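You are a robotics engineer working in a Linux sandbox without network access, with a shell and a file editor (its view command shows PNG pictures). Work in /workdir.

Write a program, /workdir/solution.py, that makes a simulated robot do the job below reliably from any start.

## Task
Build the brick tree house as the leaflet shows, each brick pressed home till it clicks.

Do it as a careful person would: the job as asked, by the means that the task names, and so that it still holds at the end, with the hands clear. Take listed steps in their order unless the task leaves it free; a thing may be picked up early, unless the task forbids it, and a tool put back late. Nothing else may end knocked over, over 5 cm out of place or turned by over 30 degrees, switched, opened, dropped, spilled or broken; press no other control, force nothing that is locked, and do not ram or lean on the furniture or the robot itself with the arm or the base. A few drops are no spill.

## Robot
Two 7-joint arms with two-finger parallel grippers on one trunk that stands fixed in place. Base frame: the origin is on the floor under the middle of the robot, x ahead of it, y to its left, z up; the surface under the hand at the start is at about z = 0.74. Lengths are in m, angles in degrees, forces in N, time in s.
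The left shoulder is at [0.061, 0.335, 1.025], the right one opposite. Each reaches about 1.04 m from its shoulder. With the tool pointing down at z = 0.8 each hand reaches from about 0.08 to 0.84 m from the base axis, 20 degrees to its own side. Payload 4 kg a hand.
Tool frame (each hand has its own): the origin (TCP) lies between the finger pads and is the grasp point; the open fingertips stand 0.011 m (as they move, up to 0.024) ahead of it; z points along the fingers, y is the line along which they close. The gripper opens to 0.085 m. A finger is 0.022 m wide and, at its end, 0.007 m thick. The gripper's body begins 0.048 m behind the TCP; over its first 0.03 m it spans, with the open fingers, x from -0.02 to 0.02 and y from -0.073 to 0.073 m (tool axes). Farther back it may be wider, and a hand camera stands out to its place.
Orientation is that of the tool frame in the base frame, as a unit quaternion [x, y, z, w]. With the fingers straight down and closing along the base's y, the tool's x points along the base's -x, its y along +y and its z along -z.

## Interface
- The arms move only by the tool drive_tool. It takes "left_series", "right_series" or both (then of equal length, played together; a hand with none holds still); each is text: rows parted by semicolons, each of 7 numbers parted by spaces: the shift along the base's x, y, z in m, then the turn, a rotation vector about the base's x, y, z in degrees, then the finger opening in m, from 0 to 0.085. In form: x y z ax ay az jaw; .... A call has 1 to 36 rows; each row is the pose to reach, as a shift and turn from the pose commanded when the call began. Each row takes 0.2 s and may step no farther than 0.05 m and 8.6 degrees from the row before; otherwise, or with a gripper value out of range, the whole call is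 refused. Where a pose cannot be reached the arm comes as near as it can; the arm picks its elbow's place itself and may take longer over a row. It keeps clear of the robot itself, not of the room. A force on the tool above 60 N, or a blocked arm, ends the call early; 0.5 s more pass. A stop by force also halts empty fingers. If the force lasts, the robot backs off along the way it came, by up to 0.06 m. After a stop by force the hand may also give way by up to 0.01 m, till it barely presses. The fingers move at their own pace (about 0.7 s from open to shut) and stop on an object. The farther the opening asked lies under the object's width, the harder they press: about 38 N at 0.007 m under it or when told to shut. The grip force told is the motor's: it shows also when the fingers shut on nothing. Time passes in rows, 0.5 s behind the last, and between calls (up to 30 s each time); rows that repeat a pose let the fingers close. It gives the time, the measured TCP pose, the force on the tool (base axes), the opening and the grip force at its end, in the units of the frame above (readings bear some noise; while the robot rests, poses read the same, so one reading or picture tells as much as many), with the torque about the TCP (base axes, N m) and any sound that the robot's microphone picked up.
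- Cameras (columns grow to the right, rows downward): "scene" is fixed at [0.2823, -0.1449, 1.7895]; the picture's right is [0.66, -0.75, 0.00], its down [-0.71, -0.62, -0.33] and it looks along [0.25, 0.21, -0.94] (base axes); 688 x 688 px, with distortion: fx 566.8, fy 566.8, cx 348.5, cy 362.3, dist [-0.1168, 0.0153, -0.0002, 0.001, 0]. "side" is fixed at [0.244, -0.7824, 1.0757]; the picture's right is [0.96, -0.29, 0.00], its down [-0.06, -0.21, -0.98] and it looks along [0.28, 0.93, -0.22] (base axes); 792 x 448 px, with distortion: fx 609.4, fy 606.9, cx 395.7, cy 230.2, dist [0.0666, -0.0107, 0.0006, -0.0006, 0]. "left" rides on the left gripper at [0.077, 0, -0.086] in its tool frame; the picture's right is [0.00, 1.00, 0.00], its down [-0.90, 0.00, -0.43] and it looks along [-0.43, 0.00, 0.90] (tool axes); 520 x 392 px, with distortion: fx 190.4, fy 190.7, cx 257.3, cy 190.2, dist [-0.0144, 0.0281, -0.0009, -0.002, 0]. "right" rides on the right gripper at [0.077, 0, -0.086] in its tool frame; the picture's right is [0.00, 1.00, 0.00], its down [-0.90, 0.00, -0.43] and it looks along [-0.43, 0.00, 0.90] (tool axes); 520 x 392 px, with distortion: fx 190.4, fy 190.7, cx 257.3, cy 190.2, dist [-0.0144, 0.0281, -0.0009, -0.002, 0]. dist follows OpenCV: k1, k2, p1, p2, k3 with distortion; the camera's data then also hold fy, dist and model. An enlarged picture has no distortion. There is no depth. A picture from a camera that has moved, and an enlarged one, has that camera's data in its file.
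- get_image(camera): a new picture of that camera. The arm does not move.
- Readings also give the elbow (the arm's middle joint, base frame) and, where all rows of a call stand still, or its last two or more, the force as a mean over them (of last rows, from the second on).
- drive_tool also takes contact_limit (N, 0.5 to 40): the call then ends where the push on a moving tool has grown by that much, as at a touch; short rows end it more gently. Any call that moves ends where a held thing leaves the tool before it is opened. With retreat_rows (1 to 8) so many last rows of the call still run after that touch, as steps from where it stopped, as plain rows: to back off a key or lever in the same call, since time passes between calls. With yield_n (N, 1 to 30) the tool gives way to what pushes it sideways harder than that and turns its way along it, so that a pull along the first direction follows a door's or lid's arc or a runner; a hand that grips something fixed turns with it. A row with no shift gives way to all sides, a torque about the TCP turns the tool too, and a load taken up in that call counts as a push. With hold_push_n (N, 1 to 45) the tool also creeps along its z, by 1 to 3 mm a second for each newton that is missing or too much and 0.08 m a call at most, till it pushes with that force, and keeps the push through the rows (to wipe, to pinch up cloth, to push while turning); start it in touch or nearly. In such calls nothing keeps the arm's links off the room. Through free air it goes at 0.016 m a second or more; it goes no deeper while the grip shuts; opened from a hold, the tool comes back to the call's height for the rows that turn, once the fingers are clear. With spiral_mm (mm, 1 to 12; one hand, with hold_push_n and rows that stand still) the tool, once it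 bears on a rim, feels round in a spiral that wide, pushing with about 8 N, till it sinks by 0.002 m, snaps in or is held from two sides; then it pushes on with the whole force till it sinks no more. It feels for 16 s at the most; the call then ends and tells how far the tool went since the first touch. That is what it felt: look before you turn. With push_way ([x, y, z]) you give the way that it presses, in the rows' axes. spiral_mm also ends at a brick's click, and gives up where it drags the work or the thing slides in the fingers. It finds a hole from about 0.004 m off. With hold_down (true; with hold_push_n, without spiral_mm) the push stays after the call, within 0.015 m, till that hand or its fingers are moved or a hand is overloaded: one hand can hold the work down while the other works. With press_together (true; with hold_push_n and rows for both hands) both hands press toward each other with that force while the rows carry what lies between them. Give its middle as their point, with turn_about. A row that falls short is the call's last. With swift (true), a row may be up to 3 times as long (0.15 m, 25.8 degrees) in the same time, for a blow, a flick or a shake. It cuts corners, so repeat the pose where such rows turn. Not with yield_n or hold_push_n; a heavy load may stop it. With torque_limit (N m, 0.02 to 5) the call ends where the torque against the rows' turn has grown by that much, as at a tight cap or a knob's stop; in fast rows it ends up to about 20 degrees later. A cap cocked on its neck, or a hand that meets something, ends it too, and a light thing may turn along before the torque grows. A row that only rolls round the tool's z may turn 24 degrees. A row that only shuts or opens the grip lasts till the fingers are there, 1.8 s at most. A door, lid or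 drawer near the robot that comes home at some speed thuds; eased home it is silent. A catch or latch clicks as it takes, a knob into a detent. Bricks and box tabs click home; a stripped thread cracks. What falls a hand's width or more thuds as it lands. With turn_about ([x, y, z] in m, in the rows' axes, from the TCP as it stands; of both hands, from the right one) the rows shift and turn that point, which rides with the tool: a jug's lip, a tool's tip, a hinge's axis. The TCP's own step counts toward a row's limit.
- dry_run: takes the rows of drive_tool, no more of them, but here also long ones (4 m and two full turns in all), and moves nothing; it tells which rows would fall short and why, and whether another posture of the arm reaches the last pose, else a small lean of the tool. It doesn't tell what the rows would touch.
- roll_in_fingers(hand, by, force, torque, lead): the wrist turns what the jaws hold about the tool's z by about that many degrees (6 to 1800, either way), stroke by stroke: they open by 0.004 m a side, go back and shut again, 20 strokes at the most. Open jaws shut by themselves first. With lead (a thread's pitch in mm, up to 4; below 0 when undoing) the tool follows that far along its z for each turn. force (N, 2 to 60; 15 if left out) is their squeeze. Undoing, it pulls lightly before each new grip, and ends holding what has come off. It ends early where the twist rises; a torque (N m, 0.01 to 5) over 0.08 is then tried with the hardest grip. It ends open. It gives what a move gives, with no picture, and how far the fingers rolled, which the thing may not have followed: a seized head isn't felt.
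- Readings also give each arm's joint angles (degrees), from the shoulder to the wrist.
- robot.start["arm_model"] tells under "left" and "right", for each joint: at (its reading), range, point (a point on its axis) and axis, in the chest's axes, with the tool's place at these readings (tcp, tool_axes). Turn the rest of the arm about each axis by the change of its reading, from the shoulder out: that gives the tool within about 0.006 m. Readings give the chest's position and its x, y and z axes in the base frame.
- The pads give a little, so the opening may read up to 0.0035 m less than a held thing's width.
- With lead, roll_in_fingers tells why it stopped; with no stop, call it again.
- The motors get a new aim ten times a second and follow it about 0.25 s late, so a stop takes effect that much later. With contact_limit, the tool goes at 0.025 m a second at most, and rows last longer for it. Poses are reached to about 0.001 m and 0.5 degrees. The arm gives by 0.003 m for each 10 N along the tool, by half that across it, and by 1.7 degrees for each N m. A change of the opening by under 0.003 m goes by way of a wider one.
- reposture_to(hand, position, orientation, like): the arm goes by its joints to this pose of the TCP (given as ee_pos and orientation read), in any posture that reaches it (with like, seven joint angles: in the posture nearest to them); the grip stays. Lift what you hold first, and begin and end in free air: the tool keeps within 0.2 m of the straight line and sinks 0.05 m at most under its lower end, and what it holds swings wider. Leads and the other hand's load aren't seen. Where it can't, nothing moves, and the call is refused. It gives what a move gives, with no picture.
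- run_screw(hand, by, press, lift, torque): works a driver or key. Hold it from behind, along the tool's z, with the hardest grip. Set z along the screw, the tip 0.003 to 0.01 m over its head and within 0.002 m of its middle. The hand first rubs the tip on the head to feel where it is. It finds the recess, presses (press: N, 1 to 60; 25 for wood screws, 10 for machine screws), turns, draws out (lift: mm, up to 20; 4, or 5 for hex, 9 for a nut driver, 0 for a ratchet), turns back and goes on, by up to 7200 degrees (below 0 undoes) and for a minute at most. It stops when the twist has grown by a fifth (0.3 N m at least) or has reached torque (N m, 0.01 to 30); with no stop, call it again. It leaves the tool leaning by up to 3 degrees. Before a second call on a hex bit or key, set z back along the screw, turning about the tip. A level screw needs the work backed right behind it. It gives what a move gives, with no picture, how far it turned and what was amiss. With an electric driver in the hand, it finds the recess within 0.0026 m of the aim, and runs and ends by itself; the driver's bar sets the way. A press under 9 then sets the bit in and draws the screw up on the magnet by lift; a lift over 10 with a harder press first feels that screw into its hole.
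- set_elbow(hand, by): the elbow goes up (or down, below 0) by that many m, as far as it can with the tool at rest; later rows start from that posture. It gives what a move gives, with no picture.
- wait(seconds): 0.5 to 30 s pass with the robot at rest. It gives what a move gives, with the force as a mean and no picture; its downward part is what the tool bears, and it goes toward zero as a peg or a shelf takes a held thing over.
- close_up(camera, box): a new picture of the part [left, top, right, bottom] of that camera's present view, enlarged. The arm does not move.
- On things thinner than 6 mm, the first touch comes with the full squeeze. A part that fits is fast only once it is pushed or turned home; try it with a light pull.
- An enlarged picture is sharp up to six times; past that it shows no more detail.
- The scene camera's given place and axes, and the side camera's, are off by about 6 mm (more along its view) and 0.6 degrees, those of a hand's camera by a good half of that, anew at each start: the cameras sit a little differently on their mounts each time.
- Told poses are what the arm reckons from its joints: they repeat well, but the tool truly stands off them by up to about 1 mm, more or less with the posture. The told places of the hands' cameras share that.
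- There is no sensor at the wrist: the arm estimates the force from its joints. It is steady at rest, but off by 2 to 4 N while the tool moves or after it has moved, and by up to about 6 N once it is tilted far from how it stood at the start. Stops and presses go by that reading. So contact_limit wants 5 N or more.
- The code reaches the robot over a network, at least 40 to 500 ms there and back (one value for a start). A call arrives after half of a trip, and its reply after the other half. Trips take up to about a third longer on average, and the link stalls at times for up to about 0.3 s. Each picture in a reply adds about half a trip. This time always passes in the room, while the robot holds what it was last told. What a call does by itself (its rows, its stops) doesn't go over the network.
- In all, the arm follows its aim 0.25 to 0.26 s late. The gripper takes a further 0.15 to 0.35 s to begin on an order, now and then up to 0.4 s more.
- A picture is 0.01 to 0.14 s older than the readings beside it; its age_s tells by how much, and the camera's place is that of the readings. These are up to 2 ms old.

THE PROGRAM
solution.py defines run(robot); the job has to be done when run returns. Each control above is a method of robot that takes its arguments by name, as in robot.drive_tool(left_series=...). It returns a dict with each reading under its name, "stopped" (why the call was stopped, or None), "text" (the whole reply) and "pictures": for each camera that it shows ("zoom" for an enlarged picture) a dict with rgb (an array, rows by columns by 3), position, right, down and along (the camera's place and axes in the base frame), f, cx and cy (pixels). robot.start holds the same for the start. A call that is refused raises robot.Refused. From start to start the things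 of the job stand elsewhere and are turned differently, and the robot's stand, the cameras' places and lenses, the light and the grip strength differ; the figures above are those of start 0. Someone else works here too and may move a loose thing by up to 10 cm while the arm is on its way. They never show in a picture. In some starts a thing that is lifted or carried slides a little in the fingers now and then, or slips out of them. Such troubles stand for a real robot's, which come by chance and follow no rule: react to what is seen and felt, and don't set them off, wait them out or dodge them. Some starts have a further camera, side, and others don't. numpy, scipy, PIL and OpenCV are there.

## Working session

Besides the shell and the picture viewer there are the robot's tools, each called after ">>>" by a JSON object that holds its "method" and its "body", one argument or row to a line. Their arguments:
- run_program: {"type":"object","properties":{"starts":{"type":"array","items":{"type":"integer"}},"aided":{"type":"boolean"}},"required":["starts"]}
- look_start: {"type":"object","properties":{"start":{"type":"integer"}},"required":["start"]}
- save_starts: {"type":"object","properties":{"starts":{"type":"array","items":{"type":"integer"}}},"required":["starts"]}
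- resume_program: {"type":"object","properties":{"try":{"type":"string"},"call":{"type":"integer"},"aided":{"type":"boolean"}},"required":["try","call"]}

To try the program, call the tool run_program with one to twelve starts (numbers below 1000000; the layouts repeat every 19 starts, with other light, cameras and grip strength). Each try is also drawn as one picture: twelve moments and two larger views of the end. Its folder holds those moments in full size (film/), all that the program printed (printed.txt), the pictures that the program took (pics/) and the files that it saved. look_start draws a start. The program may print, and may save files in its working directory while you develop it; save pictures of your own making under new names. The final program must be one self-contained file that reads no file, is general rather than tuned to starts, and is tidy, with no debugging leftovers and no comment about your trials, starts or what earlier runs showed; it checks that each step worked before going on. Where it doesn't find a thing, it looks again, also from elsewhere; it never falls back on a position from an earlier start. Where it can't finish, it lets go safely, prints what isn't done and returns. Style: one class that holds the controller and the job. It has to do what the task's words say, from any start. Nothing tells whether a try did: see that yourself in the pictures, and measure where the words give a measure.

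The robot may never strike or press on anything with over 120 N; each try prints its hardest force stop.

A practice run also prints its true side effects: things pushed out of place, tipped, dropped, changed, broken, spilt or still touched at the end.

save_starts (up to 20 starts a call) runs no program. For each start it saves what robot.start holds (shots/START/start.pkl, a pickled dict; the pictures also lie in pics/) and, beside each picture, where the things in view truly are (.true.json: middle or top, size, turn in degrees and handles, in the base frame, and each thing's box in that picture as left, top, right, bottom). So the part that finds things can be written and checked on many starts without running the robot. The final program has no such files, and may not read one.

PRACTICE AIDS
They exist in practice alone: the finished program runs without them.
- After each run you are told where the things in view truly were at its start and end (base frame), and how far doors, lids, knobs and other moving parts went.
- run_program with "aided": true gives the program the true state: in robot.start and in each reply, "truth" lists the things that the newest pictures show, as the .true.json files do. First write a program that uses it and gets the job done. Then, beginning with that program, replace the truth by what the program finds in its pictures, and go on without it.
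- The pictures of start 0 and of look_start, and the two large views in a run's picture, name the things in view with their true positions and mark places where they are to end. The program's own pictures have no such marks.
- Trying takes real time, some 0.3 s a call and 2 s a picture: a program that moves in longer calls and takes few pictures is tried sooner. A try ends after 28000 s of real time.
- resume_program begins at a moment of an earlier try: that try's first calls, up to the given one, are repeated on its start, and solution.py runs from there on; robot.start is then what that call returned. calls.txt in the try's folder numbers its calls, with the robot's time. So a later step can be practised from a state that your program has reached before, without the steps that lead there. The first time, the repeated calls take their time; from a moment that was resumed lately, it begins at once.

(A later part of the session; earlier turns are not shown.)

```bash
cd /workdir/w; wc -l p*.py; cat sum.sh; cat trace.py; cat p1_geometry.py
```

```text
  225 p1_geometry.py
  179 p2_fit.py
  250 p3_find.py
  170 p4_arm.py
  805 p5_job.py
 1629 total
#!/bin/bash
# sum.sh RUN: notable events of all starts of a run
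for d in /workdir/runs/$1_start*; do echo "== $(basename $d)"; grep -h '!!\|DRAG\|PUT\|stopped in\|felt' $d/trace.txt | sed 's/ T \[[^]]*\]//; s/gripcost//; s/RuntimeError//' | cut -c1-${2:-170}; 
python3 - $d <<'P'
import re,sys
t=open(sys.argv[1]+'/trace.txt').read()
print('   engage tries',''.join(str(len(re.findall(r'GAUGE engage %d '%i,t))) for i in range(15)),'F',' '.join(re.findall(r'PRESSED \d+ sunk \S+ F (\d+)',t)),'grip',set(re.findall(r'grip (\d+)\.\d',t)))
f=[(float(a),float(b)) for a,b in re.findall(r'plate fit (\S+) rim (\S+)',t)]; h=[max(map(float,x.split())) for x in re.findall(r'held scores ([\d. ]+) moved',t)]
if f and h: print('   min plate',sorted(min(x) for x in f)[:4],'min held',sorted(h)[:3],'proud',' '.join(re.findall(r'PROUD \d+ (\S+)',t)))
P
done


# ======== development only
import pickle, time, os
np.set_printoptions(precision=1, suppress=True, linewidth=200)
LOG = []; T0 = time.time(); B = TreeHouseBuilder; CALLS = [0]; TRUTH = {}
VERBOSE = open('trace.txt', 'w')
def say(s, *a):
    print('%5.0f c%-4d' % (s.readings['clock'], CALLS[0]), *a, file=VERBOSE, flush=True)
def mm(v): return np.asarray(v) * 1000
def brief(p):
    if p is None: return 'None'
    return '%s@%s tilt%.0f yaw%.0f m%.2f' % (p.kind, np.round(mm(centre_of(p))).astype(int), angle_between(p.pose[:3, 2], UP), np.degrees(np.arctan2(p.pose[1, 0], p.pose[0, 0])), getattr(p, 'merit', 0))
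def wrap(name, before=None, after=None):
    f = getattr(B, name)
    def g(s, *a, **k):
        c = before(s, *a, **k) if before else None
        t = time.process_time()
        try: r = f(s, *a, **k)
        except Exception as e:
            if not getattr(e, 'said', 0): say(s, '!!', name, repr(e)); e.said = 1
            raise
        if after: after(s, r, c, *a, **k)
        return r
    setattr(B, name, g)
class Spy:
    def __init__(s, r): s.r = r; s.start = r.start; s.Refused = r.Refused; s.last = None
    def __getattr__(s, n):
        def call(**k):
            CALLS[0] += 1; s.last = getattr(s.r, n)(**k); return s.last
        return call
def snap(s): return dict(board=s.board, plate=s.plate and s.plate.pose.copy(), built=s.built, loose=[(p.kind, p.pose.copy()) for p in s.loose], held=s.held and dict(vars(s.held)), offsets=dict(s.offset))
def _pic(s, r, c, point, span):
    rep = s.robot.last; pic = dict(rep['pictures']['zoom']); pic['rgb'] = cv2.imencode('.png', pic['rgb'])[1]
    LOG.append(dict(hand=s.hand, pic=pic, tool=s.tool(s.hand), jaw=round(s.readings[s.hand + '_grip_width'], 3), offset=s.offset[s.hand], truth=rep.get('truth'), call=CALLS[0], tag=STACK[-1] if STACK else '', **snap(s)))
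    say(s, '  pic', len(LOG) - 1, LOG[-1]['tag'], s.hand, np.round(mm(point)), round(span, 2))
wrap('picture', after=_pic)
STACK = []
def tagged(name):
    f = getattr(B, name)
    def g(s, *a, **k):
        STACK.append(name)
        try: return f(s, *a, **k)
        finally: STACK.pop()
    setattr(B, name, g)
for n in ('survey', 'take_stock', 'inspect', 'calibrate', 'find_plate', 'align', 'engage', 'proud', 'tamp', 'press', 'take', 'set_down', 'drag', 'release'): tagged(n)
def _drive(s, r, c, path, **k):
    R = s.readings; h = s.hand; e = s.tool(h); tag = STACK[-1] if STACK else ''
    extra = [l for l in R['text'].split('\n') if 'reach' in l or 'heard' in l or 'felt' in l]
    d, a = apart(e, path[-1]); s.peak = max(getattr(s, 'peak', 0), R[h + '_force'][2])
    if tag in ('press', 'engage', 'drag', 'tamp') or r or extra or d > 0.002 or a > 1:
        say(s, '   drive', tag, h, 'to', mm(path[-1][:3, 3]), 'err', mm((e - path[-1])[:3, 3]), '%.1fdeg' % a, 'F', R[h + '_force'], 'T', R[h + '_wrist_torque'], 'w', R[h + '_grip_width'], 'J', np.round(R[h + '_joint angles']).astype(int).tolist() if a > 3 else '', (r or '')[:110], [x[:120] for x in extra if 'stopped' not in x])
wrap('drive', after=_drive)
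wrap('free_hand', before=lambda s: say(s, '  FREE', s.held and s.held.kind, s.readings[s.hand + '_grip_width'], mm(s.tool(s.hand)[:3, 3]), s.readings['stopped'], s.readings.get('heard')))
wrap('absorb', after=lambda s, r, c, v: say(s, '   fresh:', '; '.join(brief(p) for p in r), '| missing', len(s.missing())))
wrap('survey', after=lambda s, r, c: say(s, 'board', mm(s.board[:3, 3]), turn_of(s.board), 'plate', brief(s.plate), 'missing', s.missing()))
wrap('calibrate', after=lambda s, r, c, h: say(s, 'offset', h, mm(s.offset[h])))
wrap('find_plate', after=lambda s, r, c: say(s, 'plate', brief(s.plate)))
wrap('fit_plate', after=lambda s, r, c, v, fr, *a, **k: say(s, '   plate fit %.2f rim %.2f n %d' % (r.score, r.rim, r.count), 'moved', mm((r.pose - fr)[:3, 3]), turn_of(r.pose @ inverse(fr))))
wrap('fit_held', before=lambda s, v: s.held.tool.copy(), after=lambda s, r, c, v: say(s, '   held scores ' + ' '.join('%.2f' % f.score for f in FITS[-6:]), 'moved(tool axes)', mm(apply(inverse(s.held.tool), shape(r.kind).centre) - apply(inverse(c), shape(r.kind).centre)), turn_of(inverse(s.held.tool) @ c)))
wrap('take', before=lambda s, p: say(s, 'TAKE', brief(p.part), p.hand, 'lean %.0f' % angle_between((p.part.pose @ p.grip.tool)[:3, 2], -UP), 'gripcost %.1f cost %.1f open %.3f' % (p.grip.cost, p.cost, p.opening), 'PUT ' + brief(placed(p.part.kind, p.put.pose)) if p.put else 'SEAT %d' % s.built))
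wrap('drag', before=lambda s, p, sh: say(s, 'DRAG', brief(p), mm(sh)))
wrap('press', before=lambda s, seat: (setattr(s, 'peak', 0), setattr(s, 'c0', s.clicks), say(s, '  press seat', mm(seat[:3, 3]))), after=lambda s, r, c, seat: say(s, '  PRESSED', s.built, 'sunk %.1f' % mm(r), 'F %.0f' % s.peak, 'grip', s.readings[s.hand + '_gripper_force'], 'clicked' if s.clicks > s.c0 else '!! NO CLICK'))
def _gauge(s, r, c):
    if r:
        st = apply(s.plate.pose, studs_under(s.built)); g = (apply(inverse(r.way), st) - st).mean(0) * (1, 1, 0); t = s.tool(s.hand)
        say(s, '   GAUGE', STACK[-1] if STACK else '', s.built, 'off(tool xy) %.2f %.2f' % tuple(mm(g @ t[:3, :2])), 'beside %.2f above %.2f %.2f' % (mm(r.beside), mm(r.above.min()), mm(r.above.max())), 'turn', turn_of(inverse(r.way)) @ t[:3, :3])
    else: say(s, '   !! GAUGE none')
wrap('gauge', after=_gauge)
wrap('proud', after=lambda s, r, c: say(s, '  PROUD', s.built, '!! None' if r is None else '%.2f' % mm(r), 'scores', ['%.2f' % f.score for f in FITS[-2:]], 'clicks', s.clicks, 'real %.0f cpu %.0f' % (time.time() - T0, time.process_time())))
wrap('unwind', before=lambda s: say(s, '  !! UNWIND', s.robot.last['text'][:200], s.readings[s.hand + '_joint angles']))
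wrap('tamp', before=lambda s: say(s, '  !! TAMP'))
FITS = []; _fit = fit
def fit(*a, **k):
    FITS[:] = FITS[-7:] + [_fit(*a, **k)]; return FITS[-1]
def run(robot):
    b = B(Spy(robot))
    try: b.run()
    finally:
        pickle.dump(LOG, open('log.pkl', 'wb')); print('real %.0f cpu %.0f sim %.0f pics %d calls %d' % (time.time() - T0, time.process_time(), b.readings['clock'], len(LOG), CALLS[0]))
MAX_TROUBLES = 4
"""Build the brick tree house of the leaflet with two arms and their hand cameras.

Poses are 4 x 4 matrices. A part's own frame has its origin in the middle of its underside,
x along its length (a slope falls toward +x) and z along its studs.
"""
from collections import Counter
from contextlib import suppress
from functools import lru_cache
from itertools import islice, product
from types import SimpleNamespace

import cv2
import numpy as np
from scipy.spatial import KDTree
from scipy.spatial.transform import Rotation

# ---------------------------------------------------------------- the bricks and the leaflet

PITCH, PLAY = 0.016, 0.0004
BRICK, PLATE, SLOPE_LIP = 0.0192, 0.0064, 0.0066
STUD_HEIGHT, STUD_RADIUS, STUD_BORE = 0.0042, 0.0046, 0.0029
WALL, TUBE_RADII = 0.0029, (0.0049, 0.0065)

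# kind: colour, studs along, studs across, height
KINDS = {
    "base plate": ("green", 12, 6, PLATE),
    "brown 2x2": ("brown", 2, 2, BRICK),
    "orange 2x8": ("orange", 8, 2, PLATE),
    "red 2x4": ("red", 4, 2, BRICK),
    "red 2x2": ("red", 2, 2, BRICK),
    "yellow 2x2": ("yellow", 2, 2, BRICK),
    "blue slope": ("blue", 2, 2, BRICK),
    "green 2x6": ("green", 6, 2, BRICK),
    "light green 2x4": ("light green", 4, 2, BRICK),
    "green 2x2": ("green", 2, 2, BRICK),
}

# The leaflet's steps 2 to 10. All parts stand on the base plate's two middle rows.
# kind, first stud column (of 0 to 11), bricks beneath, plates beneath, turn
LEAFLET = [
    ("brown 2x2", 2, 0, 1, 0), ("brown 2x2", 8, 0, 1, 0),
    ("brown 2x2", 2, 1, 1, 0), ("brown 2x2", 8, 1, 1, 0),
    ("orange 2x8", 2, 2, 1, 0),
    ("red 2x4", 2, 2, 2, 0), ("brown 2x2", 8, 2, 2, 0),
    ("yellow 2x2", 2, 3, 2, 0), ("red 2x2", 4, 3, 2, 0), ("brown 2x2", 8, 3, 2, 0),
    ("blue slope", 2, 4, 2, 180), ("blue slope", 4, 4, 2, 0),
    ("green 2x6", 6, 4, 2, 0),
    ("light green 2x4", 7, 5, 2, 0),
    ("green 2x2", 8, 6, 2, 0),
]


# ---------------------------------------------------------------- poses and shapes

UP = np.array([0, 0, 1.0])


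def pose(place=(0, 0, 0), turn=(0, 0, 0)):
    """A pose from a position and a rotation matrix or a rotation vector in degrees."""
    result = np.eye(4)
    turn = np.asarray(turn, float)
    result[:3, :3] = turn if turn.ndim == 2 else Rotation.from_rotvec(turn, degrees=True).as_matrix()
    result[:3, 3] = place
    return result


def inverse(frame):
    return pose(-frame[:3, :3].T @ frame[:3, 3], frame[:3, :3].T)


def apply(frame, points):
    return np.asarray(points) @ frame[:3, :3].T + frame[:3, 3]


def turn_of(frame):
    return Rotation.from_matrix(frame[:3, :3]).as_rotvec(degrees=True)


def shifted(frame, shift):
    return pose(frame[:3, 3] + shift, frame[:3, :3])


def length(vector):
    return float(np.linalg.norm(vector))


def unit(vectors):
    vectors = np.asarray(vectors, float)
    return vectors / np.maximum(np.linalg.norm(vectors, axis=-1, keepdims=True), 1e-12)


def angle_between(a, b):
    return float(np.degrees(np.arccos(np.clip(unit(a) @ unit(b), -1, 1))))


def turn_between(a, b):
    """The shortest turn from one direction to another, as a rotation vector in degrees."""
    return unit(np.cross(a, b)) * angle_between(a, b)


def apart(a, b):
    """The distance and the angle between two poses."""
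    return length(a[:3, 3] - b[:3, 3]), length(turn_of(inverse(a) @ b))


def wrapped(degrees):
    return (degrees + 180) % 360 - 180


def box_corners(low, high):
    return np.array(list(product(*zip(low, high))), float)


def box_planes(low, high):
    """The planes (normal, offset) of a box; inside is where normal . point < offset."""
    return np.c_[np.r_[np.eye(3), -np.eye(3)], np.r_[high, np.negative(low)]]


@lru_cache(None)
def shape(kind):
    """The solid of a kind of part, with points along all the edges that a camera can see of it."""
    colour, columns, rows, height = KINDS[kind]
    x, y = (columns * PITCH - PLAY) / 2, (rows * PITCH - PLAY) / 2
    sloped = kind == "blue slope"
    profile = [(-x, 0), (x, 0)] + ([(x, SLOPE_LIP), (0, height)] if sloped else [(x, height)]) + [(-x, height)]
    profile = np.array([(a, 0, b) for a, b in profile])
    studs = np.array([((i - (columns - 1) / 2) * PITCH, (j - (rows - 1) / 2) * PITCH)
                      for i in range(1 if sloped else columns) for j in range(rows)])
    across = np.array([0, 1.0, 0])
    samples = []

    def line(a, b, first, second, role):
        count = max(2, round(length(b - a) / 0.002))
        for share in (np.arange(count) + 0.5) / count:
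            samples.append(np.r_[a + share * (b - a), unit(b - a), first, second, role])

    def circle(centre, radius, face, role, walled=False):
        for angle in np.radians(np.arange(15, 360, 30)):
            out = np.array([np.cos(angle), np.sin(angle), 0])
            samples.append(np.r_[centre + radius * out, np.cross(UP, out), face, out if walled else face, role])

    normals = unit(np.cross(across, np.roll(profile, -1, 0) - profile))
    for i, corner in enumerate(profile):
        line(corner - y * across, corner + y * across, normals[i - 1], normals[i], 0)
        for side in (-across, across):
            line(corner + y * side, profile[(i + 1) % len(profile)] + y * side, normals[i], side, 0)
    for stud in studs:
        circle(np.r_[stud, height + STUD_HEIGHT], STUD_RADIUS, UP, 1, walled=True)
        circle(np.r_[stud, height + STUD_HEIGHT], STUD_BORE, UP, 1)
        circle(np.r_[stud, height], STUD_RADIUS, UP, 2, walled=True)
    if rows == 2:
        rim = np.array([(-1, -1, 0), (1, -1, 0), (1, 1, 0), (-1, 1, 0)]) * (x - WALL, y - WALL, 0)
        for i in range(4):
            line(rim[i - 1], rim[i], -UP, -UP, 1)
        for i, radius in product(range(columns - 1), TUBE_RADII):
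            circle(np.array([(i + 1 - columns / 2) * PITCH, 0, 0]), radius, -UP, 1)
    samples = np.array(samples)
    body = np.r_[profile - y * across, profile + y * across]
    tops = samples[(samples[:, 12] == 1) & (samples[:, 2] > height) & (samples[:, 11] == 0), :3]
    box = np.array([(-x, -y, 0), (x, y, height + STUD_HEIGHT)])
    grid = np.array(list(product(*(np.linspace(a, b, 2 + int((b - a) / 0.006)) for a, b in box.T))))
    return SimpleNamespace(
        colour=colour, half=np.array([x, y, height / 2]), height=height, sloped=sloped, studs=studs,
        centre=np.array([0, 0, height / 2]), body=body, outline=np.r_[body, tops],
        period=360 if sloped else 90 if columns == rows else 180,
        box=box, skin=grid[np.isclose(grid[:, None], box).any((1, 2))],
        planes=np.r_[np.c_[normals, (normals * profile).sum(1)], [(0, 1, 0, y), (0, -1, 0, y)]],
        points=samples[:, :3], tangents=samples[:, 3:6], faces=(samples[:, 6:9], samples[:, 9:12]),
        on_body=samples[:, 12] == 0, concave=samples[:, 12] == 2)


def slot(step):
    """Where a step of the leaflet puts its part, in the base plate's frame."""
    kind, column, bricks, plates, turn = LEAFLET[step]
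    return pose(((column + KINDS[kind][1] / 2 - 6) * PITCH, 0, bricks * BRICK + plates * PLATE), (0, 0, turn))


def placed(kind, frame):
    return SimpleNamespace(kind=kind, pose=frame, merit=0.6)


def lowest(kind, frame):
    return float(apply(frame, shape(kind).outline)[:, 2].min())


def centre_of(part):
    return apply(part.pose, shape(part.kind).centre)


def skin_of(parts):
    """Points all over the boxes round some parts."""
    return np.concatenate([np.zeros((0, 3))] + [apply(part.pose, shape(part.kind).skin) for part in parts])


def assembly(steps):
    """The base plate and the parts of so many steps, as (kind, pose in the base plate's frame)."""
    return [("base plate", np.eye(4))] + [(LEAFLET[i][0], slot(i)) for i in range(steps)]


@lru_cache(None)
def studs_under(step):
    """The feet of the studs that a step's part is pressed onto, in the base plate's frame."""
    feet = np.concatenate([apply(place, [(*stud, shape(kind).height) for stud in shape(kind).studs])
                           for kind, place in assembly(step)])
    within = np.abs(apply(inverse(slot(step)), feet)) < (*shape(LEAFLET[step][0]).half[:2], 0.001)
    return feet[within.all(1)]


def fingertip(opening):
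    """How far the fingertips stand ahead of the TCP; they swing on links as they close."""
    return 0.024 - 0.057 + np.sqrt(0.057 ** 2 - (opening / 2 - 0.0063) ** 2)


@lru_cache(None)
def hand_boxes(opening):
    """Boxes (low, high) in the tool frame: eight hold the fingers, three the wrist and its camera."""
    tip, half = fingertip(opening), opening / 2
    finger = [((-0.011, half, tip - 0.004), (0.011, half + 0.007, tip)),
              ((-0.011, half, tip - 0.038), (0.011, half + 0.013, tip - 0.004)),
              ((-0.018, half - 0.002, tip - 0.056), (0.018, half + 0.029, tip - 0.038)),
              ((-0.020, 0.0, -0.095), (0.020, max(0.062, half + 0.031), tip - 0.056))]
    mirrored = [((a[0], -b[1], a[2]), (b[0], -a[1], b[2])) for a, b in finger]
    return np.array(finger + mirrored + [((-0.056, -0.045, -0.330), (0.040, 0.045, -0.080)),
                                         ((0.040, -0.016, -0.135), (0.098, 0.016, -0.080)),
                                         ((0.040, -0.050, -0.330), (0.085, 0.050, -0.135))])
```

```bash
cd /workdir/w; cat p2_fit.py
```

```text
# ---------------------------------------------------------------- fitting shapes to pictures

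def camera_of(picture):
    axes = np.c_[picture["right"], picture["down"], picture["along"]]
    return pose(picture["position"], Rotation.from_matrix(axes).as_matrix())


def make_view(picture, offset, tool, opening):
    """A hand camera's enlarged picture, with the camera's pose and the fingers that hide part of it."""
    rgb, fingers = picture["rgb"].astype(np.float32), hand_boxes(opening)[:8]
    view = SimpleNamespace(rgb=rgb, camera=camera_of(picture) @ pose(offset), f=picture["f"], blurred={},
                           centre=np.array([picture["cx"], picture["cy"]]), size=np.array(rgb.shape[1::-1]),
                           blockers=[(box_planes(*box), tool, -0.002) for box in fingers])
    view.hidden = np.any([paint(view, apply(tool, box_corners(*box)), 0.004) for box in fingers], 0)
    hsv = balanced(view)
    view.masks = {colour: colour_mask(hsv, colour) & ~view.hidden for colour in COLOURS}
    return view


def project(view, points):
    local = apply(inverse(view.camera), points)
    return view.f * local[..., :2] / np.maximum(local[..., 2:], 1e-3) + view.centre


def unproject(view, pixels, height):
    """The points at a height that are seen at these pixels."""
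    pixels = np.asarray(pixels, float)
    rays = np.concatenate([(pixels - view.centre) / view.f, np.ones(pixels.shape[:-1] + (1,))], -1)
    rays = rays @ view.camera[:3, :3].T
    return view.camera[:3, 3] + rays * (height - view.camera[2, 3]) / np.minimum(rays[..., 2:], -1e-3)


def in_picture(view, pixels, margin=2):
    return ((pixels > margin) & (pixels < view.size - 1 - margin)).all(-1)


def pixels_per_metre(view, point):
    return view.f / max(apply(inverse(view.camera), point)[2], 0.02)


def behind_solid(eye, points, planes, shrink):
    """Which of the points are hidden from the eye by a convex solid."""
    room = planes[:, 3] - shrink - planes[:, :3] @ eye
    rate = (points - eye) @ planes[:, :3].T
    share = room / np.where(np.abs(rate) < 1e-12, 1e-12, rate)
    enter = np.where(rate < 0, share, 0).max(1)
    return enter < np.where(rate >= 0, share, 1).min(1).clip(max=1)


def behind_studs(eye, points, solid):
    """Which of the points (in a part's frame, as the eye) are hidden by its studs."""
    rays = eye - points
    rise = np.where(np.abs(rays[:, 2]) < 1e-9, 1e-9, rays[:, 2])
    span = np.sort([(solid.height + z - points[:, 2]) / rise for z in (0, STUD_HEIGHT - 0.0002)], 0).clip(0, 1)
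    to_stud = solid.studs[None] - points[:, None, :2]
    nearest = (to_stud * rays[:, None, :2]).sum(2) / (rays[:, :2] ** 2).sum(1)[:, None].clip(1e-12)
    nearest = nearest.clip(span[0][:, None], span[1][:, None])
    miss = ((to_stud - nearest[..., None] * rays[:, None, :2]) ** 2).sum(2).min(1)
    return (span[1] > span[0]) & (miss < (STUD_RADIUS - 0.0003) ** 2)


def seen_edges(view, parts, frame, blockers=()):
    """The edge points of a group of parts that the camera sees, in the group's frame."""
    eye = apply(inverse(frame), view.camera[:3, 3])
    found = []
    for kind, place in parts:
        solid, local_eye = shape(kind), apply(inverse(place), eye)
        rays = unit(local_eye - solid.points)
        first, second = ((rays * normals).sum(1) for normals in solid.faces)
        keep = np.where(solid.concave, np.minimum(first, second) > 0.15, np.maximum(first, second) > 0.03)
        rim = keep & solid.on_body if len(solid.studs) > 16 else keep.copy()
        keep[rim] = ~behind_studs(local_eye, solid.points[rim], solid)
        found.append(np.c_[apply(place, solid.points[keep]), solid.tangents[keep] @ place[:3, :3].T,
                           solid.on_body[keep]])
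    found = np.concatenate(found)
    found = found[in_picture(view, project(view, apply(frame, found[:, :3])))]
    solids = [(shape(kind).planes, frame @ place, 0.0003) for kind, place in parts]
    for planes, place, shrink in solids + list(blockers) + view.blockers:
        back = inverse(place)
        found = found[~behind_solid(apply(back, view.camera[:3, 3]), apply(back @ frame, found[:, :3]), planes, shrink)]
    return SimpleNamespace(points=found[:, :3], tangents=found[:, 3:6], on_body=found[:, 6] > 0)


def edge_pixels(view, edges, frame):
    """Where edge points fall in the picture, and the edges' normals there."""
    pixels = project(view, apply(frame, edges.points))
    along = unit(project(view, apply(frame, edges.points + 1e-4 * edges.tangents)) - pixels)
    return pixels, along[:, ::-1] * (1, -1)


def edge_profiles(view, pixels, normals, reach, step):
    """The strength of colour change across each edge point, at offsets up to reach."""
    if step not in view.blurred:
        view.blurred[step] = cv2.GaussianBlur(view.rgb + 8, (0, 0), 0.75 * step)
    count = int(np.ceil(reach / step)) + 2
    offsets = np.arange(-count, count + 1) * step
    grid = (pixels[:, None] + normals[:, None] * offsets[None, :, None]).astype(np.float32)
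    sideways = (normals[:, None, ::-1] * (step, -step)).astype(np.float32)
    values = sum(cv2.remap(view.blurred[step], grid + k * sideways, None, cv2.INTER_LINEAR,
                           borderMode=cv2.BORDER_REPLICATE) for k in (-1, 0, 1)) / 3
    values *= 8 / np.sqrt(values.mean(1, keepdims=True))
    return offsets[1:-1], np.linalg.norm(values[:, 2:] - values[:, :-2], axis=2)


def edge_matches(view, pixels, normals, spread):
    """For each edge point the offset of the likeliest edge in the picture, and that edge's weight."""
    step = max(1, int(spread / 2))
    offsets, strength = edge_profiles(view, pixels, normals, 2.5 * spread, step)
    before, here, after = strength[:, :-2], strength[:, 1:-1], strength[:, 2:]
    exact = offsets[1:-1] + step * 0.5 * (after - before) / np.maximum(2 * here - before - after, 1e-6)
    weight = ((here >= before) & (here > after)) * here ** 2 / (here ** 2 + 100)
    best = (weight * np.sqrt(here) * np.exp(-0.5 * (exact / spread).clip(-9, 9) ** 2)).argmax(1)
    rows = np.arange(len(pixels))
    return np.where(weight[rows, best] > 0, exact[rows, best], 0), weight[rows, best]


def best_shift(view, edges, frame, reach):
    """Slide a pose across the line of sight, by up to reach, to where its edges lie on the picture's."""
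    scale = pixels_per_metre(view, frame[:3, 3])
    step = max(1, round(0.0006 * scale))
    image = cv2.GaussianBlur(16 * np.sqrt(view.rgb + 8), (0, 0), 0.9 * step)
    slopes = [cv2.Sobel(image, cv2.CV_32F, *order, scale=step / 4) for order in ((1, 0), (0, 1))]
    pixels, normals = edge_pixels(view, edges, frame)
    pick = slice(None, None, max(1, len(pixels) // 500))
    pixels, normals, weight = pixels[pick], normals[pick], np.where(edges.on_body[pick], 1, 0.5)
    span = np.arange(-round(reach * scale / step), round(reach * scale / step) + 1) * step
    shifts = np.array(list(product(span, span)))
    grid = (pixels[:, None] + shifts[None]).astype(np.float32)
    change = sum(cv2.remap(slope, grid, None, cv2.INTER_NEAREST) * normals[:, k, None, None]
                 for k, slope in enumerate(slopes))
    strength = np.linalg.norm(change, axis=2)
    shift = shifts[(weight @ (strength / (strength + 25))).argmax()]
    return shifted(frame, view.camera[:3, :2] @ shift / scale)


def fit(view, parts, frame, slack, spreads, blockers=(), search=0.0):
    """Move a group of parts from a first pose till its edges lie on those of the picture.

    slack tells how far the first pose may be off along (m) and about (degrees) its own axes;
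    spreads are the shrinking distances (m) within which an edge is looked for.
    """
    first, stiffness = frame, np.diag(1 / np.r_[slack[:3], np.radians(slack[3:])] ** 2)
    result = SimpleNamespace(pose=frame, score=0.0, rim=0.0, count=0)
    edges = seen_edges(view, parts, frame, blockers)
    if len(edges.points) < 20:
        return result
    if search:
        frame = best_shift(view, edges, frame, search)
    scale = pixels_per_metre(view, apply(frame, edges.points.mean(0)))
    for index, spread in enumerate(spreads):
        if index == len(spreads) // 2 or index == len(spreads) - 1:
            edges = seen_edges(view, parts, frame, blockers)
            if len(edges.points) < 20:
                return result
        share = np.where(edges.on_body, 1, 0.4 if spread < 0.0012 else 0.1)
        spread = max(spread * scale, 0.7)
        pixels, normals = edge_pixels(view, edges, frame)
        offsets, weight = edge_matches(view, pixels, normals, spread)
        weight = weight * share
        to_camera = inverse(view.camera) @ frame
        local = apply(to_camera, edges.points)
        pull = np.c_[normals, -(normals * local[:, :2]).sum(1) / local[:, 2]] * view.f / local[:, 2:]
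        pull = pull @ to_camera[:3, :3]
        jacobian = np.c_[pull, np.cross(edges.points, pull)]
        so_far = inverse(first) @ frame
        so_far, move = np.r_[so_far[:3, 3], np.radians(turn_of(so_far))], np.zeros(6)
        for _ in range(4):
            robust = weight / (1 + ((offsets - jacobian @ move) / (0.6 * spread)) ** 2) / (1.5 * spread) ** 2
            move = np.linalg.solve((jacobian.T * robust) @ jacobian + stiffness,
                                   jacobian.T @ (robust * offsets) - stiffness @ so_far)
        frame = frame @ pose(move[:3], np.degrees(move[3:]))
    tolerance = max(0.0003 * scale, 0.6)
    offsets, weight = edge_matches(view, *edge_pixels(view, edges, frame), tolerance)
    merit = weight * np.exp(-0.5 * (offsets / tolerance) ** 2)
    score = np.average(merit, weights=np.where(edges.on_body, 1, 0.4))
    rim = merit[edges.on_body].sum() / max(edges.on_body.sum(), 1)
    return SimpleNamespace(pose=frame, score=float(score), rim=float(rim), count=len(merit))
```

```bash
cd /workdir/w; cat p3_find.py
```

```text
# ---------------------------------------------------------------- finding loose parts

TABLE, BOARD = 0.740, 0.751
BOARD_HALF = np.array([0.175, 0.450])

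# colour: ranges of hue, of saturation and of brightness beside the table's; the later ones are for glare
COLOURS = {
    "red": [((-25, 9), (0.22, 1.0), (0.15, 9))],
    "brown": [((9, 31), (0.16, 0.78), (0.03, 0.62)), ((5, 26), (0.12, 0.33), (0.5, 0.85)),
              ((-45, 21), (0.05, 0.18), (0.3, 1.0))],
    "orange": [((11, 29), (0.50, 1.0), (0.62, 9)), ((11, 29), (0.78, 1.0), (0.35, 9)),
               ((6, 22), (0.22, 0.5), (0.95, 9))],
    "yellow": [((30, 52), (0.52, 1.0), (0.35, 9)), ((26, 45), (0.32, 0.52), (0.85, 9))],
    "light green": [((66, 92), (0.22, 1.0), (0.20, 9))],
    "green": [((104, 160), (0.12, 1.0), (0.08, 9))],
    "blue": [((205, 250), (0.12, 1.0), (0.10, 9))],
}
COARSE = (0.002, 0.002, 0.0015, 0.001, 0.0007, 0.0005, 0.0003, 0.0003)
FINE = (0.001, 0.0007, 0.0005, 0.0003, 0.0002, 0.0002)


def paint(view, points, grow=0.0):
    """The mask of the outline round some points, grown by so many m."""
    mask = np.zeros(view.size[::-1], np.uint8)
    hull = cv2.convexHull((project(view, points).clip(-4000, 4000) * 16).astype(np.int32))
    cv2.fillConvexPoly(mask, hull, 1, shift=4)
    if grow:
        width = max(1, round(2 * abs(grow) * pixels_per_metre(view, np.mean(points, 0))))
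        cv2.polylines(mask, [hull], True, int(grow > 0), width, shift=4)
    return mask > 0


def balanced(view):
    """Hue, saturation and brightness, measured against the pale table top in the picture."""
    rgb = cv2.GaussianBlur(view.rgb, (0, 0), 0.8) + 1
    sample = rgb[::4, ::4][~view.hidden[::4, ::4]]
    ground = np.median(sample[sample.sum(1) >= np.percentile(sample.sum(1), 60)], 0)
    share = sample / ground
    pale = sample[(share.min(1) > 0.75 * share.max(1)) & (share.max(1) > 0.55) & (sample.max(1) < 250)]
    ground = np.median(pale, 0) if len(pale) > 100 else ground
    hsv = cv2.cvtColor((rgb / ground * (1, 0.97, 0.88)).astype(np.float32), cv2.COLOR_RGB2HSV)
    hsv[..., 0] = (hsv[..., 0] + 60) % 360 - 60
    return hsv


def colour_mask(hsv, colour):
    return np.any([((hsv >= np.array(ranges)[:, 0]) & (hsv <= np.array(ranges)[:, 1])).all(-1)
                   for ranges in COLOURS[colour]], 0)


def find_board(views):
    """The pose of the building board, which is a little yellower than the table round it."""
    cell = 0.002
    axes = np.arange(0.30, 1.05, cell), np.arange(-0.65, 0.90, cell)
    grid = np.stack(np.meshgrid(*axes, [BOARD], indexing="ij"), -1)[:, :, 0]
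    steps = np.zeros((2,) + grid.shape[:2], np.float32)
    for view in views:
        rgb = cv2.GaussianBlur(view.rgb, (0, 0), 1) + 4
        pale = (rgb.min(2) > 0.55 * rgb.max(2)) & (rgb.mean(2) > 70) & ~view.hidden
        tint = np.where(pale, np.log(rgb[..., :2].mean(2) / rgb[..., 2]), np.nan).astype(np.float32)
        tint = cv2.remap(tint, project(view, grid).astype(np.float32), None, cv2.INTER_LINEAR, borderValue=np.nan)
        for axis in (0, 1):
            step = sum(np.roll(tint, -k, axis) - np.roll(tint, k, axis) for k in (1, 2, 3)) / 3
            steps[axis] += np.where(np.abs(step) < 0.25, step.clip(-0.1, 0.1), 0)
    found = []
    for yaw in np.arange(-12, 12.1, 0.5):
        turn = pose((0, 0, BOARD), (0, 0, yaw))
        cells = (apply(turn, grid)[..., :2] - grid[0, 0, :2]) / cell
        middle, strength = np.zeros(3), 0.0
        for axis, half in enumerate(np.round(BOARD_HALF / cell).astype(int)):
            step = cv2.remap(steps[axis], cells[..., ::-1].astype(np.float32), None, cv2.INTER_LINEAR).sum(1 - axis)
            gain = 2 * step[:-2 * half] - step[2 * half:]
            middle[axis], strength = axes[axis][gain.argmax()] + BOARD_HALF[axis], strength + gain.max()
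        found.append((strength, turn @ pose(middle)))
    return max(found, key=lambda entry: entry[0])


@lru_cache(None)
def resting_turns(kind):
    """The ways a part may lie, in families: upright, upside down, on a side or end, propped on an edge."""
    solid = shape(kind)
    step = min(11.25, 0.25 / solid.half[0])

    def spun(tip, span, coarser=1.0):
        return [pose(turn=(0, 0, yaw)) @ pose(turn=tip) for yaw in np.arange(0, span, step * coarser)]

    families = [spun((0, 0, 0), solid.period)]
    if kind == "base plate":
        return families
    families.append(spun((0, 142 if solid.sloped else 180, 0), solid.period))
    if solid.height == BRICK:
        tips = [(90, 0, 0)] + [(0, -90, 0)] * (solid.period != 90) + [(-90, 0, 0)] * solid.sloped
        families += [spun(tip, 360) for tip in tips]
    lean = min(22, 0.55 / solid.half[0])
    families.append([pose(turn=lean * np.array([np.cos(way), np.sin(way), 0])) @ turn
                     for way in np.radians(np.arange(0, 360, 45)) for turn in spun((0, 0, 0), solid.period, 1.4)])
    return families


def outline_guesses(view, kind, evidence, pixel):
    """For each way of lying, the poses whose outlines best cover a patch of colour near a pixel.

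    evidence is 1 where the picture has the colour, -1 where it has not and 0 where that is unknown.
    """
    solid = shape(kind)
    shrink = min(1.0, 700 / pixels_per_metre(view, unproject(view, pixel, BOARD)))
    border = round(2.4 * solid.half[0] * 700) + 12
    small = cv2.resize(evidence, None, fx=shrink, fy=shrink, interpolation=cv2.INTER_AREA)
    small = cv2.copyMakeBorder(small, *[2 * border] * 4, cv2.BORDER_CONSTANT, value=0)
    middle = np.round(pixel * shrink).astype(int) + 2 * border
    window = small[middle[1] - border:middle[1] + border + 1, middle[0] - border:middle[0] + border + 1]
    guesses = []
    for family in resting_turns(kind):
        ranked = []
        for turn in family:
            points = apply(turn, solid.outline - solid.centre)
            height = BOARD - 0.003 - points[:, 2].min()
            outline = (project(view, points + unproject(view, pixel, height)) - pixel) * shrink
            half = min(int(np.abs(outline).max()) + 5, border)
            inside, around = np.zeros((2, 2 * half + 1, 2 * half + 1), np.uint8)
            hull = cv2.convexHull(((outline + half) * 16).astype(np.int32))
            cv2.polylines(around, [hull], True, 1, 7, shift=4)
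            cv2.fillConvexPoly(inside, hull, 1, shift=4)
            template = np.where(inside, 1, -1.0 * around).astype(np.float32)
            _, value, _, at = cv2.minMaxLoc(cv2.matchTemplate(window, template, cv2.TM_CCORR))
            spot = (middle - border + at + half + 0.5 - 2 * border) / shrink - 0.5
            ranked.append((value / np.abs(template).sum(),
                           shifted(turn, unproject(view, spot, height) - apply(turn, solid.centre))))
        ranked.sort(key=lambda entry: -entry[0])
        guesses += ranked[:2 + len(family) // 15]
    return [(value, kind, frame) for value, frame in guesses]


def solids_of(parts):
    return [(shape(part.kind).planes, part.pose, 0.0003) for part in parts]


def share_seen(view, kind, frame, blockers):
    """How much of a part's upper outline lies open to the camera."""
    points = apply(frame, shape(kind).outline)
    points = points[points[:, 2] >= min(points[:, 2].min() + 0.003, points[:, 2].max())]
    seen = in_picture(view, project(view, points))
    seen[seen] = ~view.hidden[tuple(project(view, points[seen]).astype(int).T[::-1])]
    for planes, place, shrink in blockers:
        seen &= ~behind_solid(apply(inverse(place), view.camera[:3, 3]), apply(inverse(place), points), planes, shrink)
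    return float(seen.mean())


def share_coloured(view, part):
    """How much of a part's outline is filled with its colour."""
    solid = shape(part.kind)
    inside = paint(view, apply(part.pose, solid.outline))
    return view.masks[solid.colour][inside].sum() / max(inside.sum(), 1)


def sighting(view, kind, frame, blockers, search=0.003, play=(8, 8, 8)):
    """Fit a loose part from a rough pose. Its merit is 0 where it can't be that part."""
    solid = shape(kind)
    found = fit(view, [(kind, np.eye(4))], frame, (0.008, 0.008, 0.008, *play), COARSE, blockers, search)
    outline = apply(found.pose, solid.outline)
    inside = paint(view, outline)
    around = paint(view, outline, 0.005) & ~inside
    shown = {colour: mask[inside].sum() for colour, mask in view.masks.items()}
    spill = view.masks[solid.colour][around].sum() / max(around.sum(), 1)
    possible = (TABLE - 0.014 < outline[:, 2].min() < BOARD + 0.16
                and shown[solid.colour] > max(0.25 * (inside & ~view.hidden).sum(), 0.7 * max(shown.values())))
    usual = 1.0 if found.pose[2, 2] > 0.8 else 0.93
    return SimpleNamespace(kind=kind, pose=found.pose, merit=found.score * (1 - 0.7 * spill) * possible * usual,
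                           seen=share_seen(view, kind, found.pose, blockers), mask=inside)


def polished(view, part, blockers):
    """A weak fit may have caught the wrong edges: tip it every way and fit again while that helps."""
    while part.merit < 0.66 and part.seen > 0.9 and part.kind != "base plate":
        middle = pose(shape(part.kind).centre)
        best = max((sighting(view, part.kind, part.pose @ middle @ pose(turn=turn) @ inverse(middle), blockers)
                    for turn in 14 * np.r_[np.eye(3), -np.eye(3)]), key=lambda other: other.merit)
        if best.merit < part.merit + 0.02:
            break
        part = best
    return part


def levelled(view, part, blockers):
    """A tilt is hard to tell from straight above: take a part to lie flat unless that fits far worse."""
    middle = pose(shape(part.kind).centre)
    frame = part.pose @ middle
    upward = np.abs(frame[2, :3]).argmax() == np.arange(3)
    axis = frame[:3, :3] @ (upward * np.sign(frame[2, :3]))
    frame[:3, :3] = pose(turn=turn_between(axis, UP))[:3, :3] @ frame[:3, :3]
    flat = sighting(view, part.kind, frame @ inverse(middle), blockers, play=np.where(upward, 8, 0.02))
    if flat.merit < 0.74 * part.merit:
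        return part
    flat.merit = max(flat.merit, part.merit)
    return flat


def recognise(view, known, colours=tuple(COLOURS)):
    """The loose parts in a picture other than the known ones, and all patches of colour."""
    found, patches, masks = [], [], view.masks
    covered = view.hidden.copy()
    for part in known:
        area = paint(view, apply(part.pose, shape(part.kind).outline), 0.003)
        covered |= area & masks["green"] if part.kind == "base plate" else area
    for colour in colours:
        others = np.any([mask for name, mask in masks.items() if name != colour], 0)
        tried = np.zeros_like(covered)
        while True:
            mask = cv2.morphologyEx((masks[colour] & ~covered).astype(np.uint8), cv2.MORPH_OPEN, np.ones((2, 2)))
            mask = cv2.morphologyEx(mask, cv2.MORPH_CLOSE, np.ones((7, 7)))
            _, labels, stats, middles = cv2.connectedComponentsWithStats(mask & ~tried)
            if len(stats) < 2 or stats[1:, cv2.CC_STAT_AREA].max() < 100:
                break
            largest = 1 + stats[1:, cv2.CC_STAT_AREA].argmax()
            patch, place = labels == largest, unproject(view, middles[largest], BOARD)
            area = patch.sum() / pixels_per_metre(view, place) ** 2
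            patches.append(SimpleNamespace(colour=colour, area=area, place=place))
            evidence = np.where(mask, 1, np.where(covered | others, 0, -1)).astype(np.float32)
            guesses = [guess for kind in KINDS if KINDS[kind][0] == colour
                       and 0.15 < area / (4 * shape(kind).half[:2].prod()) < 6
                       and length(place - view.camera[:3, 3]) < 0.8
                       for guess in outline_guesses(view, kind, evidence, middles[largest])]
            least = max([0.25] + [value - 0.2 for value, _, _ in guesses])
            blockers = solids_of(known + found)
            parts = [sighting(view, kind, frame, blockers) for value, kind, frame in guesses if value > least]
            parts = sorted((part for part in parts if part.merit > 0.2), key=lambda part: -part.merit)
            parts = [polished(view, part, blockers) for part in parts[:2 if parts and parts[0].merit < 0.66 else 1]]
            parts = [part for part in parts if part.merit > 0.3 and (part.mask & patch & ~covered).sum() > 80]
            if parts:
                found.append(levelled(view, max(parts, key=lambda part: part.merit), blockers))
                covered |= cv2.dilate(found[-1].mask.astype(np.uint8), np.ones((5, 5))) > 0
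            else:
                tried |= patch
    return found, patches


def lies_flat(part):
    return np.abs(part.pose[2, :3]).max() > np.cos(np.radians(1.5))


def over(point, part, margin):
    """Whether a point stands within a margin of a part, as seen from above."""
    return bool(np.linalg.norm((skin_of([part]) - point)[:, :2], axis=1).min() < margin)


def same_place(a, b):
    return (abs(lowest(a.kind, a.pose) - lowest(b.kind, b.pose)) < 0.018
            and (over(centre_of(a), b, 0.008) or over(centre_of(b), a, 0.008)))
```

```bash
cd /workdir/w; cat p4_arm.py
```

```text
# ---------------------------------------------------------------- the arms and their room

SIDES = {"left": 1, "right": -1}
SHOULDER = np.array([0.061, 0.335, 1.025])
UPPER_ARM, FOREARM, WRIST_TO_TCP = 0.421, 0.314, 0.310
STRETCH, ELBOW_OUT = 0.722, 15
DOWN = np.diag([1.0, -1.0, -1.0])
WIDE = 0.085


def shoulder(hand):
    return SHOULDER * (1, SIDES[hand], 1)


def range_of(hand, points):
    """How far points are from a shoulder, as seen from above."""
    return np.linalg.norm((points - shoulder(hand))[..., :2], axis=-1)


def wrist_of(tool):
    return tool[:3, 3] - WRIST_TO_TCP * tool[:3, 2]


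def tool_pose(place, yaw, lean=(0, 0, 0)):
    """The tool pointing down with its x axis (the camera's side) toward yaw, then tipped by lean."""
    return pose(place, lean) @ pose(turn=(0, 0, yaw)) @ pose(turn=DOWN)


def posture(hand, tool, elbow=None):
    """How the arm stands at a tool pose, with the elbow where it is told or else up and a little out.

    The yaw is counted on from the forearm's heading, so that turning from one yaw to
    another never runs through the wrist's end stop.
    """
    wrist = wrist_of(tool)
    stretch = length(wrist - shoulder(hand))
    if elbow is None:
        way = unit(wrist - shoulder(hand))
        along = min((UPPER_ARM ** 2 - FOREARM ** 2 + stretch ** 2) / (2 * stretch), UPPER_ARM)
        up = Rotation.from_rotvec(-SIDES[hand] * ELBOW_OUT * way, degrees=True).apply(unit(UP - way[2] * way))
        elbow = shoulder(hand) + along * way + np.sqrt(UPPER_ARM ** 2 - along ** 2) * up
    lean = turn_between(-UP, tool[:3, 2])
    forearm, side = apply(pose(turn=-lean), [wrist - elbow, tool[:3, 0]])
    heading = np.degrees(np.arctan2(forearm[1], forearm[0]))
    twist = wrapped(np.degrees(np.arctan2(side[1], side[0])) - heading)
    stoop = np.cross(unit(wrist - elbow), tool[:3, 2]) @ unit(np.cross(UP, wrist - shoulder(hand)))
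    return SimpleNamespace(stretch=stretch, bend=angle_between(wrist - elbow, tool[:3, 2]), stoop=stoop,
                           twist=twist, yaw=heading + twist, lean=lean)


def strain(hand, tool):
    """How near to its limits the arm stands at a tool pose: 0 is easy, inf is out of reach.

    The hand must stoop from the forearm's line: a straight wrist would have to spin round.
    """
    if not 0.33 < length(wrist_of(tool) - shoulder(hand)) < STRETCH:
        return np.inf
    arm = posture(hand, tool)
    if arm.stoop < 0.33 or arm.bend > 108 or abs(arm.twist) > 150:
        return np.inf
    return (abs(arm.twist) / 180) ** 2 + np.maximum(0, (20 * (arm.stretch - 0.69), (arm.bend - 95) / 20, 0.55 - arm.stoop)).sum()


def rest_pose(hand):
    return tool_pose((0.36, 0.50 * SIDES[hand], 1.02), -100 * SIDES[hand])


def drawn_in(hand, tool):
    """The pose itself, or where that is too far, the nearest one at its height."""
    way = wrist_of(tool) - shoulder(hand)
    excess = length(way[:2]) - np.sqrt(max(STRETCH ** 2 - way[2] ** 2, 0))
    return shifted(tool, -max(excess, 0) * unit(way * (1, 1, 0)))


def path_through(hand, poses, step, elbow=None):
    """Tool poses at most a step apart, from the first of some poses through the others."""
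    arms = [posture(hand, tool, None if index else elbow) for index, tool in enumerate(poses)]
    states = [np.r_[tool[:3, 3], arm.yaw, arm.lean] for tool, arm in zip(poses, arms)]
    path = []
    for start, end in zip(states, states[1:]):
        way = end - start
        count = int(np.ceil(max(length(way[:3]) / step, (abs(way[3]) + length(way[4:])) / 8, 1)))
        path += [tool_pose(state[:3], state[3], state[4:]) for state in np.linspace(start, end, count + 1)[1:]]
    return path


def stances(hand, point, yaw):
    """Tool poses at a point: first upright and near a yaw, then leaning ever more toward the shoulder."""
    outward = unit((point - shoulder(hand)) * (1, 1, 0))
    choices = sorted(product(range(0, 51, 10), range(-180, 180, 20)), key=lambda pair: 4 * pair[0] + abs(pair[1]))
    return (tool_pose(point, yaw + turn, lean * np.cross(outward, UP)) for lean, turn in choices)


@lru_cache(None)
def hand_corners(opening):
    return np.concatenate([box_corners(*box) for box in hand_boxes(opening)])


def gap(boxes, frame, points):
    """The least distance, up to 0.03, from boxes that ride on a frame to some points; below 0 inside."""
    points = apply(inverse(frame), points)
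    points = points[((points > boxes[:, 0].min(0) - 0.03) & (points < boxes[:, 1].max(0) + 0.03)).all(1)]
    return float(np.maximum(boxes[:, None, 0] - points, points - boxes[:, None, 1]).max(2).min(initial=0.03))


def inside_board(board, points):
    """How far points are within the board's rim, as seen from above."""
    return (BOARD_HALF - np.abs(apply(inverse(board), points)[..., :2])).min(-1)


def ground_under(board, points):
    return np.where(inside_board(board, points) > -0.004, BOARD, TABLE)


def intrusion(board, points):
    """How deep points reach to where other things stand: the leaflet behind the board, low things beside it."""
    x, y, z = apply(inverse(board), points).T
    behind = x - BOARD_HALF[0] - 0.45 * (z + BOARD - TABLE)
    beside = np.minimum(np.abs(y) - BOARD_HALF[1] - 0.015, 0.065 - z)
    return max(0.0, behind.max(), beside.max())


@lru_cache(None)
def grips(kind):
    """The ways to hold a part: the tool's pose in the part's frame, the width held and a cost."""
    solid, found = shape(kind), []
    for axis, sign, angle in product(range(3), (1, -1), np.arange(0, 360, 7.5)):
        width = round(solid.box[1, axis] - solid.box[0, axis], 4)
        across = sign * np.eye(3)[axis]
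        ahead = Rotation.from_rotvec(angle * across, degrees=True).apply(np.eye(3)[axis - 1])
        axes = np.c_[np.cross(across, ahead), across, ahead]
        middle = solid.box.mean(0) if axis == 2 else solid.centre
        if solid.sloped:
            middle = middle + [(0, 0, -0.005), (0, 0, 0), (-0.008, 0, 0)][axis]
        awkward = axis == 2 or axis == 0 and solid.period != 90
        for back, shift in product((0, 0.001, 0.002, 0.003, 0.0045, 0.006), (0, -0.02, 0.02, -0.04, 0.04)):
            if (width < 0.07 and abs(shift) <= (solid.half[0] - 0.012) * (axis > 0)
                    and (solid.height == BRICK or back < 0.0011 + 0.011 * abs(axes[2, 0]))):
                tool = pose(middle + (shift, 0, 0) + (0.0026 - back - fingertip(width)) * ahead, axes)
                found.append(SimpleNamespace(tool=tool, width=width, cost=100 * back + 30 * abs(shift) + awkward,
                                             seats=not awkward and not shift and ahead[2] < -0.96))
    return found


def restings(kind):
    """How a part can be set down: the turn that rests it, and the regrasps it then still needs.

    Slopes and plates, which can't stand on an end, are set on an edge from which they tip upright.
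    """
    solid = shape(kind)
    tips = (-72, 72) if solid.height == PLATE else (-90, 53 if solid.sloped else 90)
    found = [(pose(), 0)] + [(pose(turn=(0, tip, 0)), 1) for tip in tips]
    if solid.height == BRICK:
        found += [(pose(turn=(sign * 90, 0, 0)), 1 + (solid.half[0] > 0.035)) for sign in (1, -1)]
    return found


def cheapest(options, complete):
    """The best plan from options (cost, ...), where complete(...) gives a plan with a further cost, or None."""
    best = None
    for cost, *option in sorted(options, key=lambda entry: entry[0]):
        if best and cost > best.cost:
            break
        plan = complete(*option)
        if plan:
            plan.cost += cost
            best = plan if not best or plan.cost < best.cost else best
    return best
```

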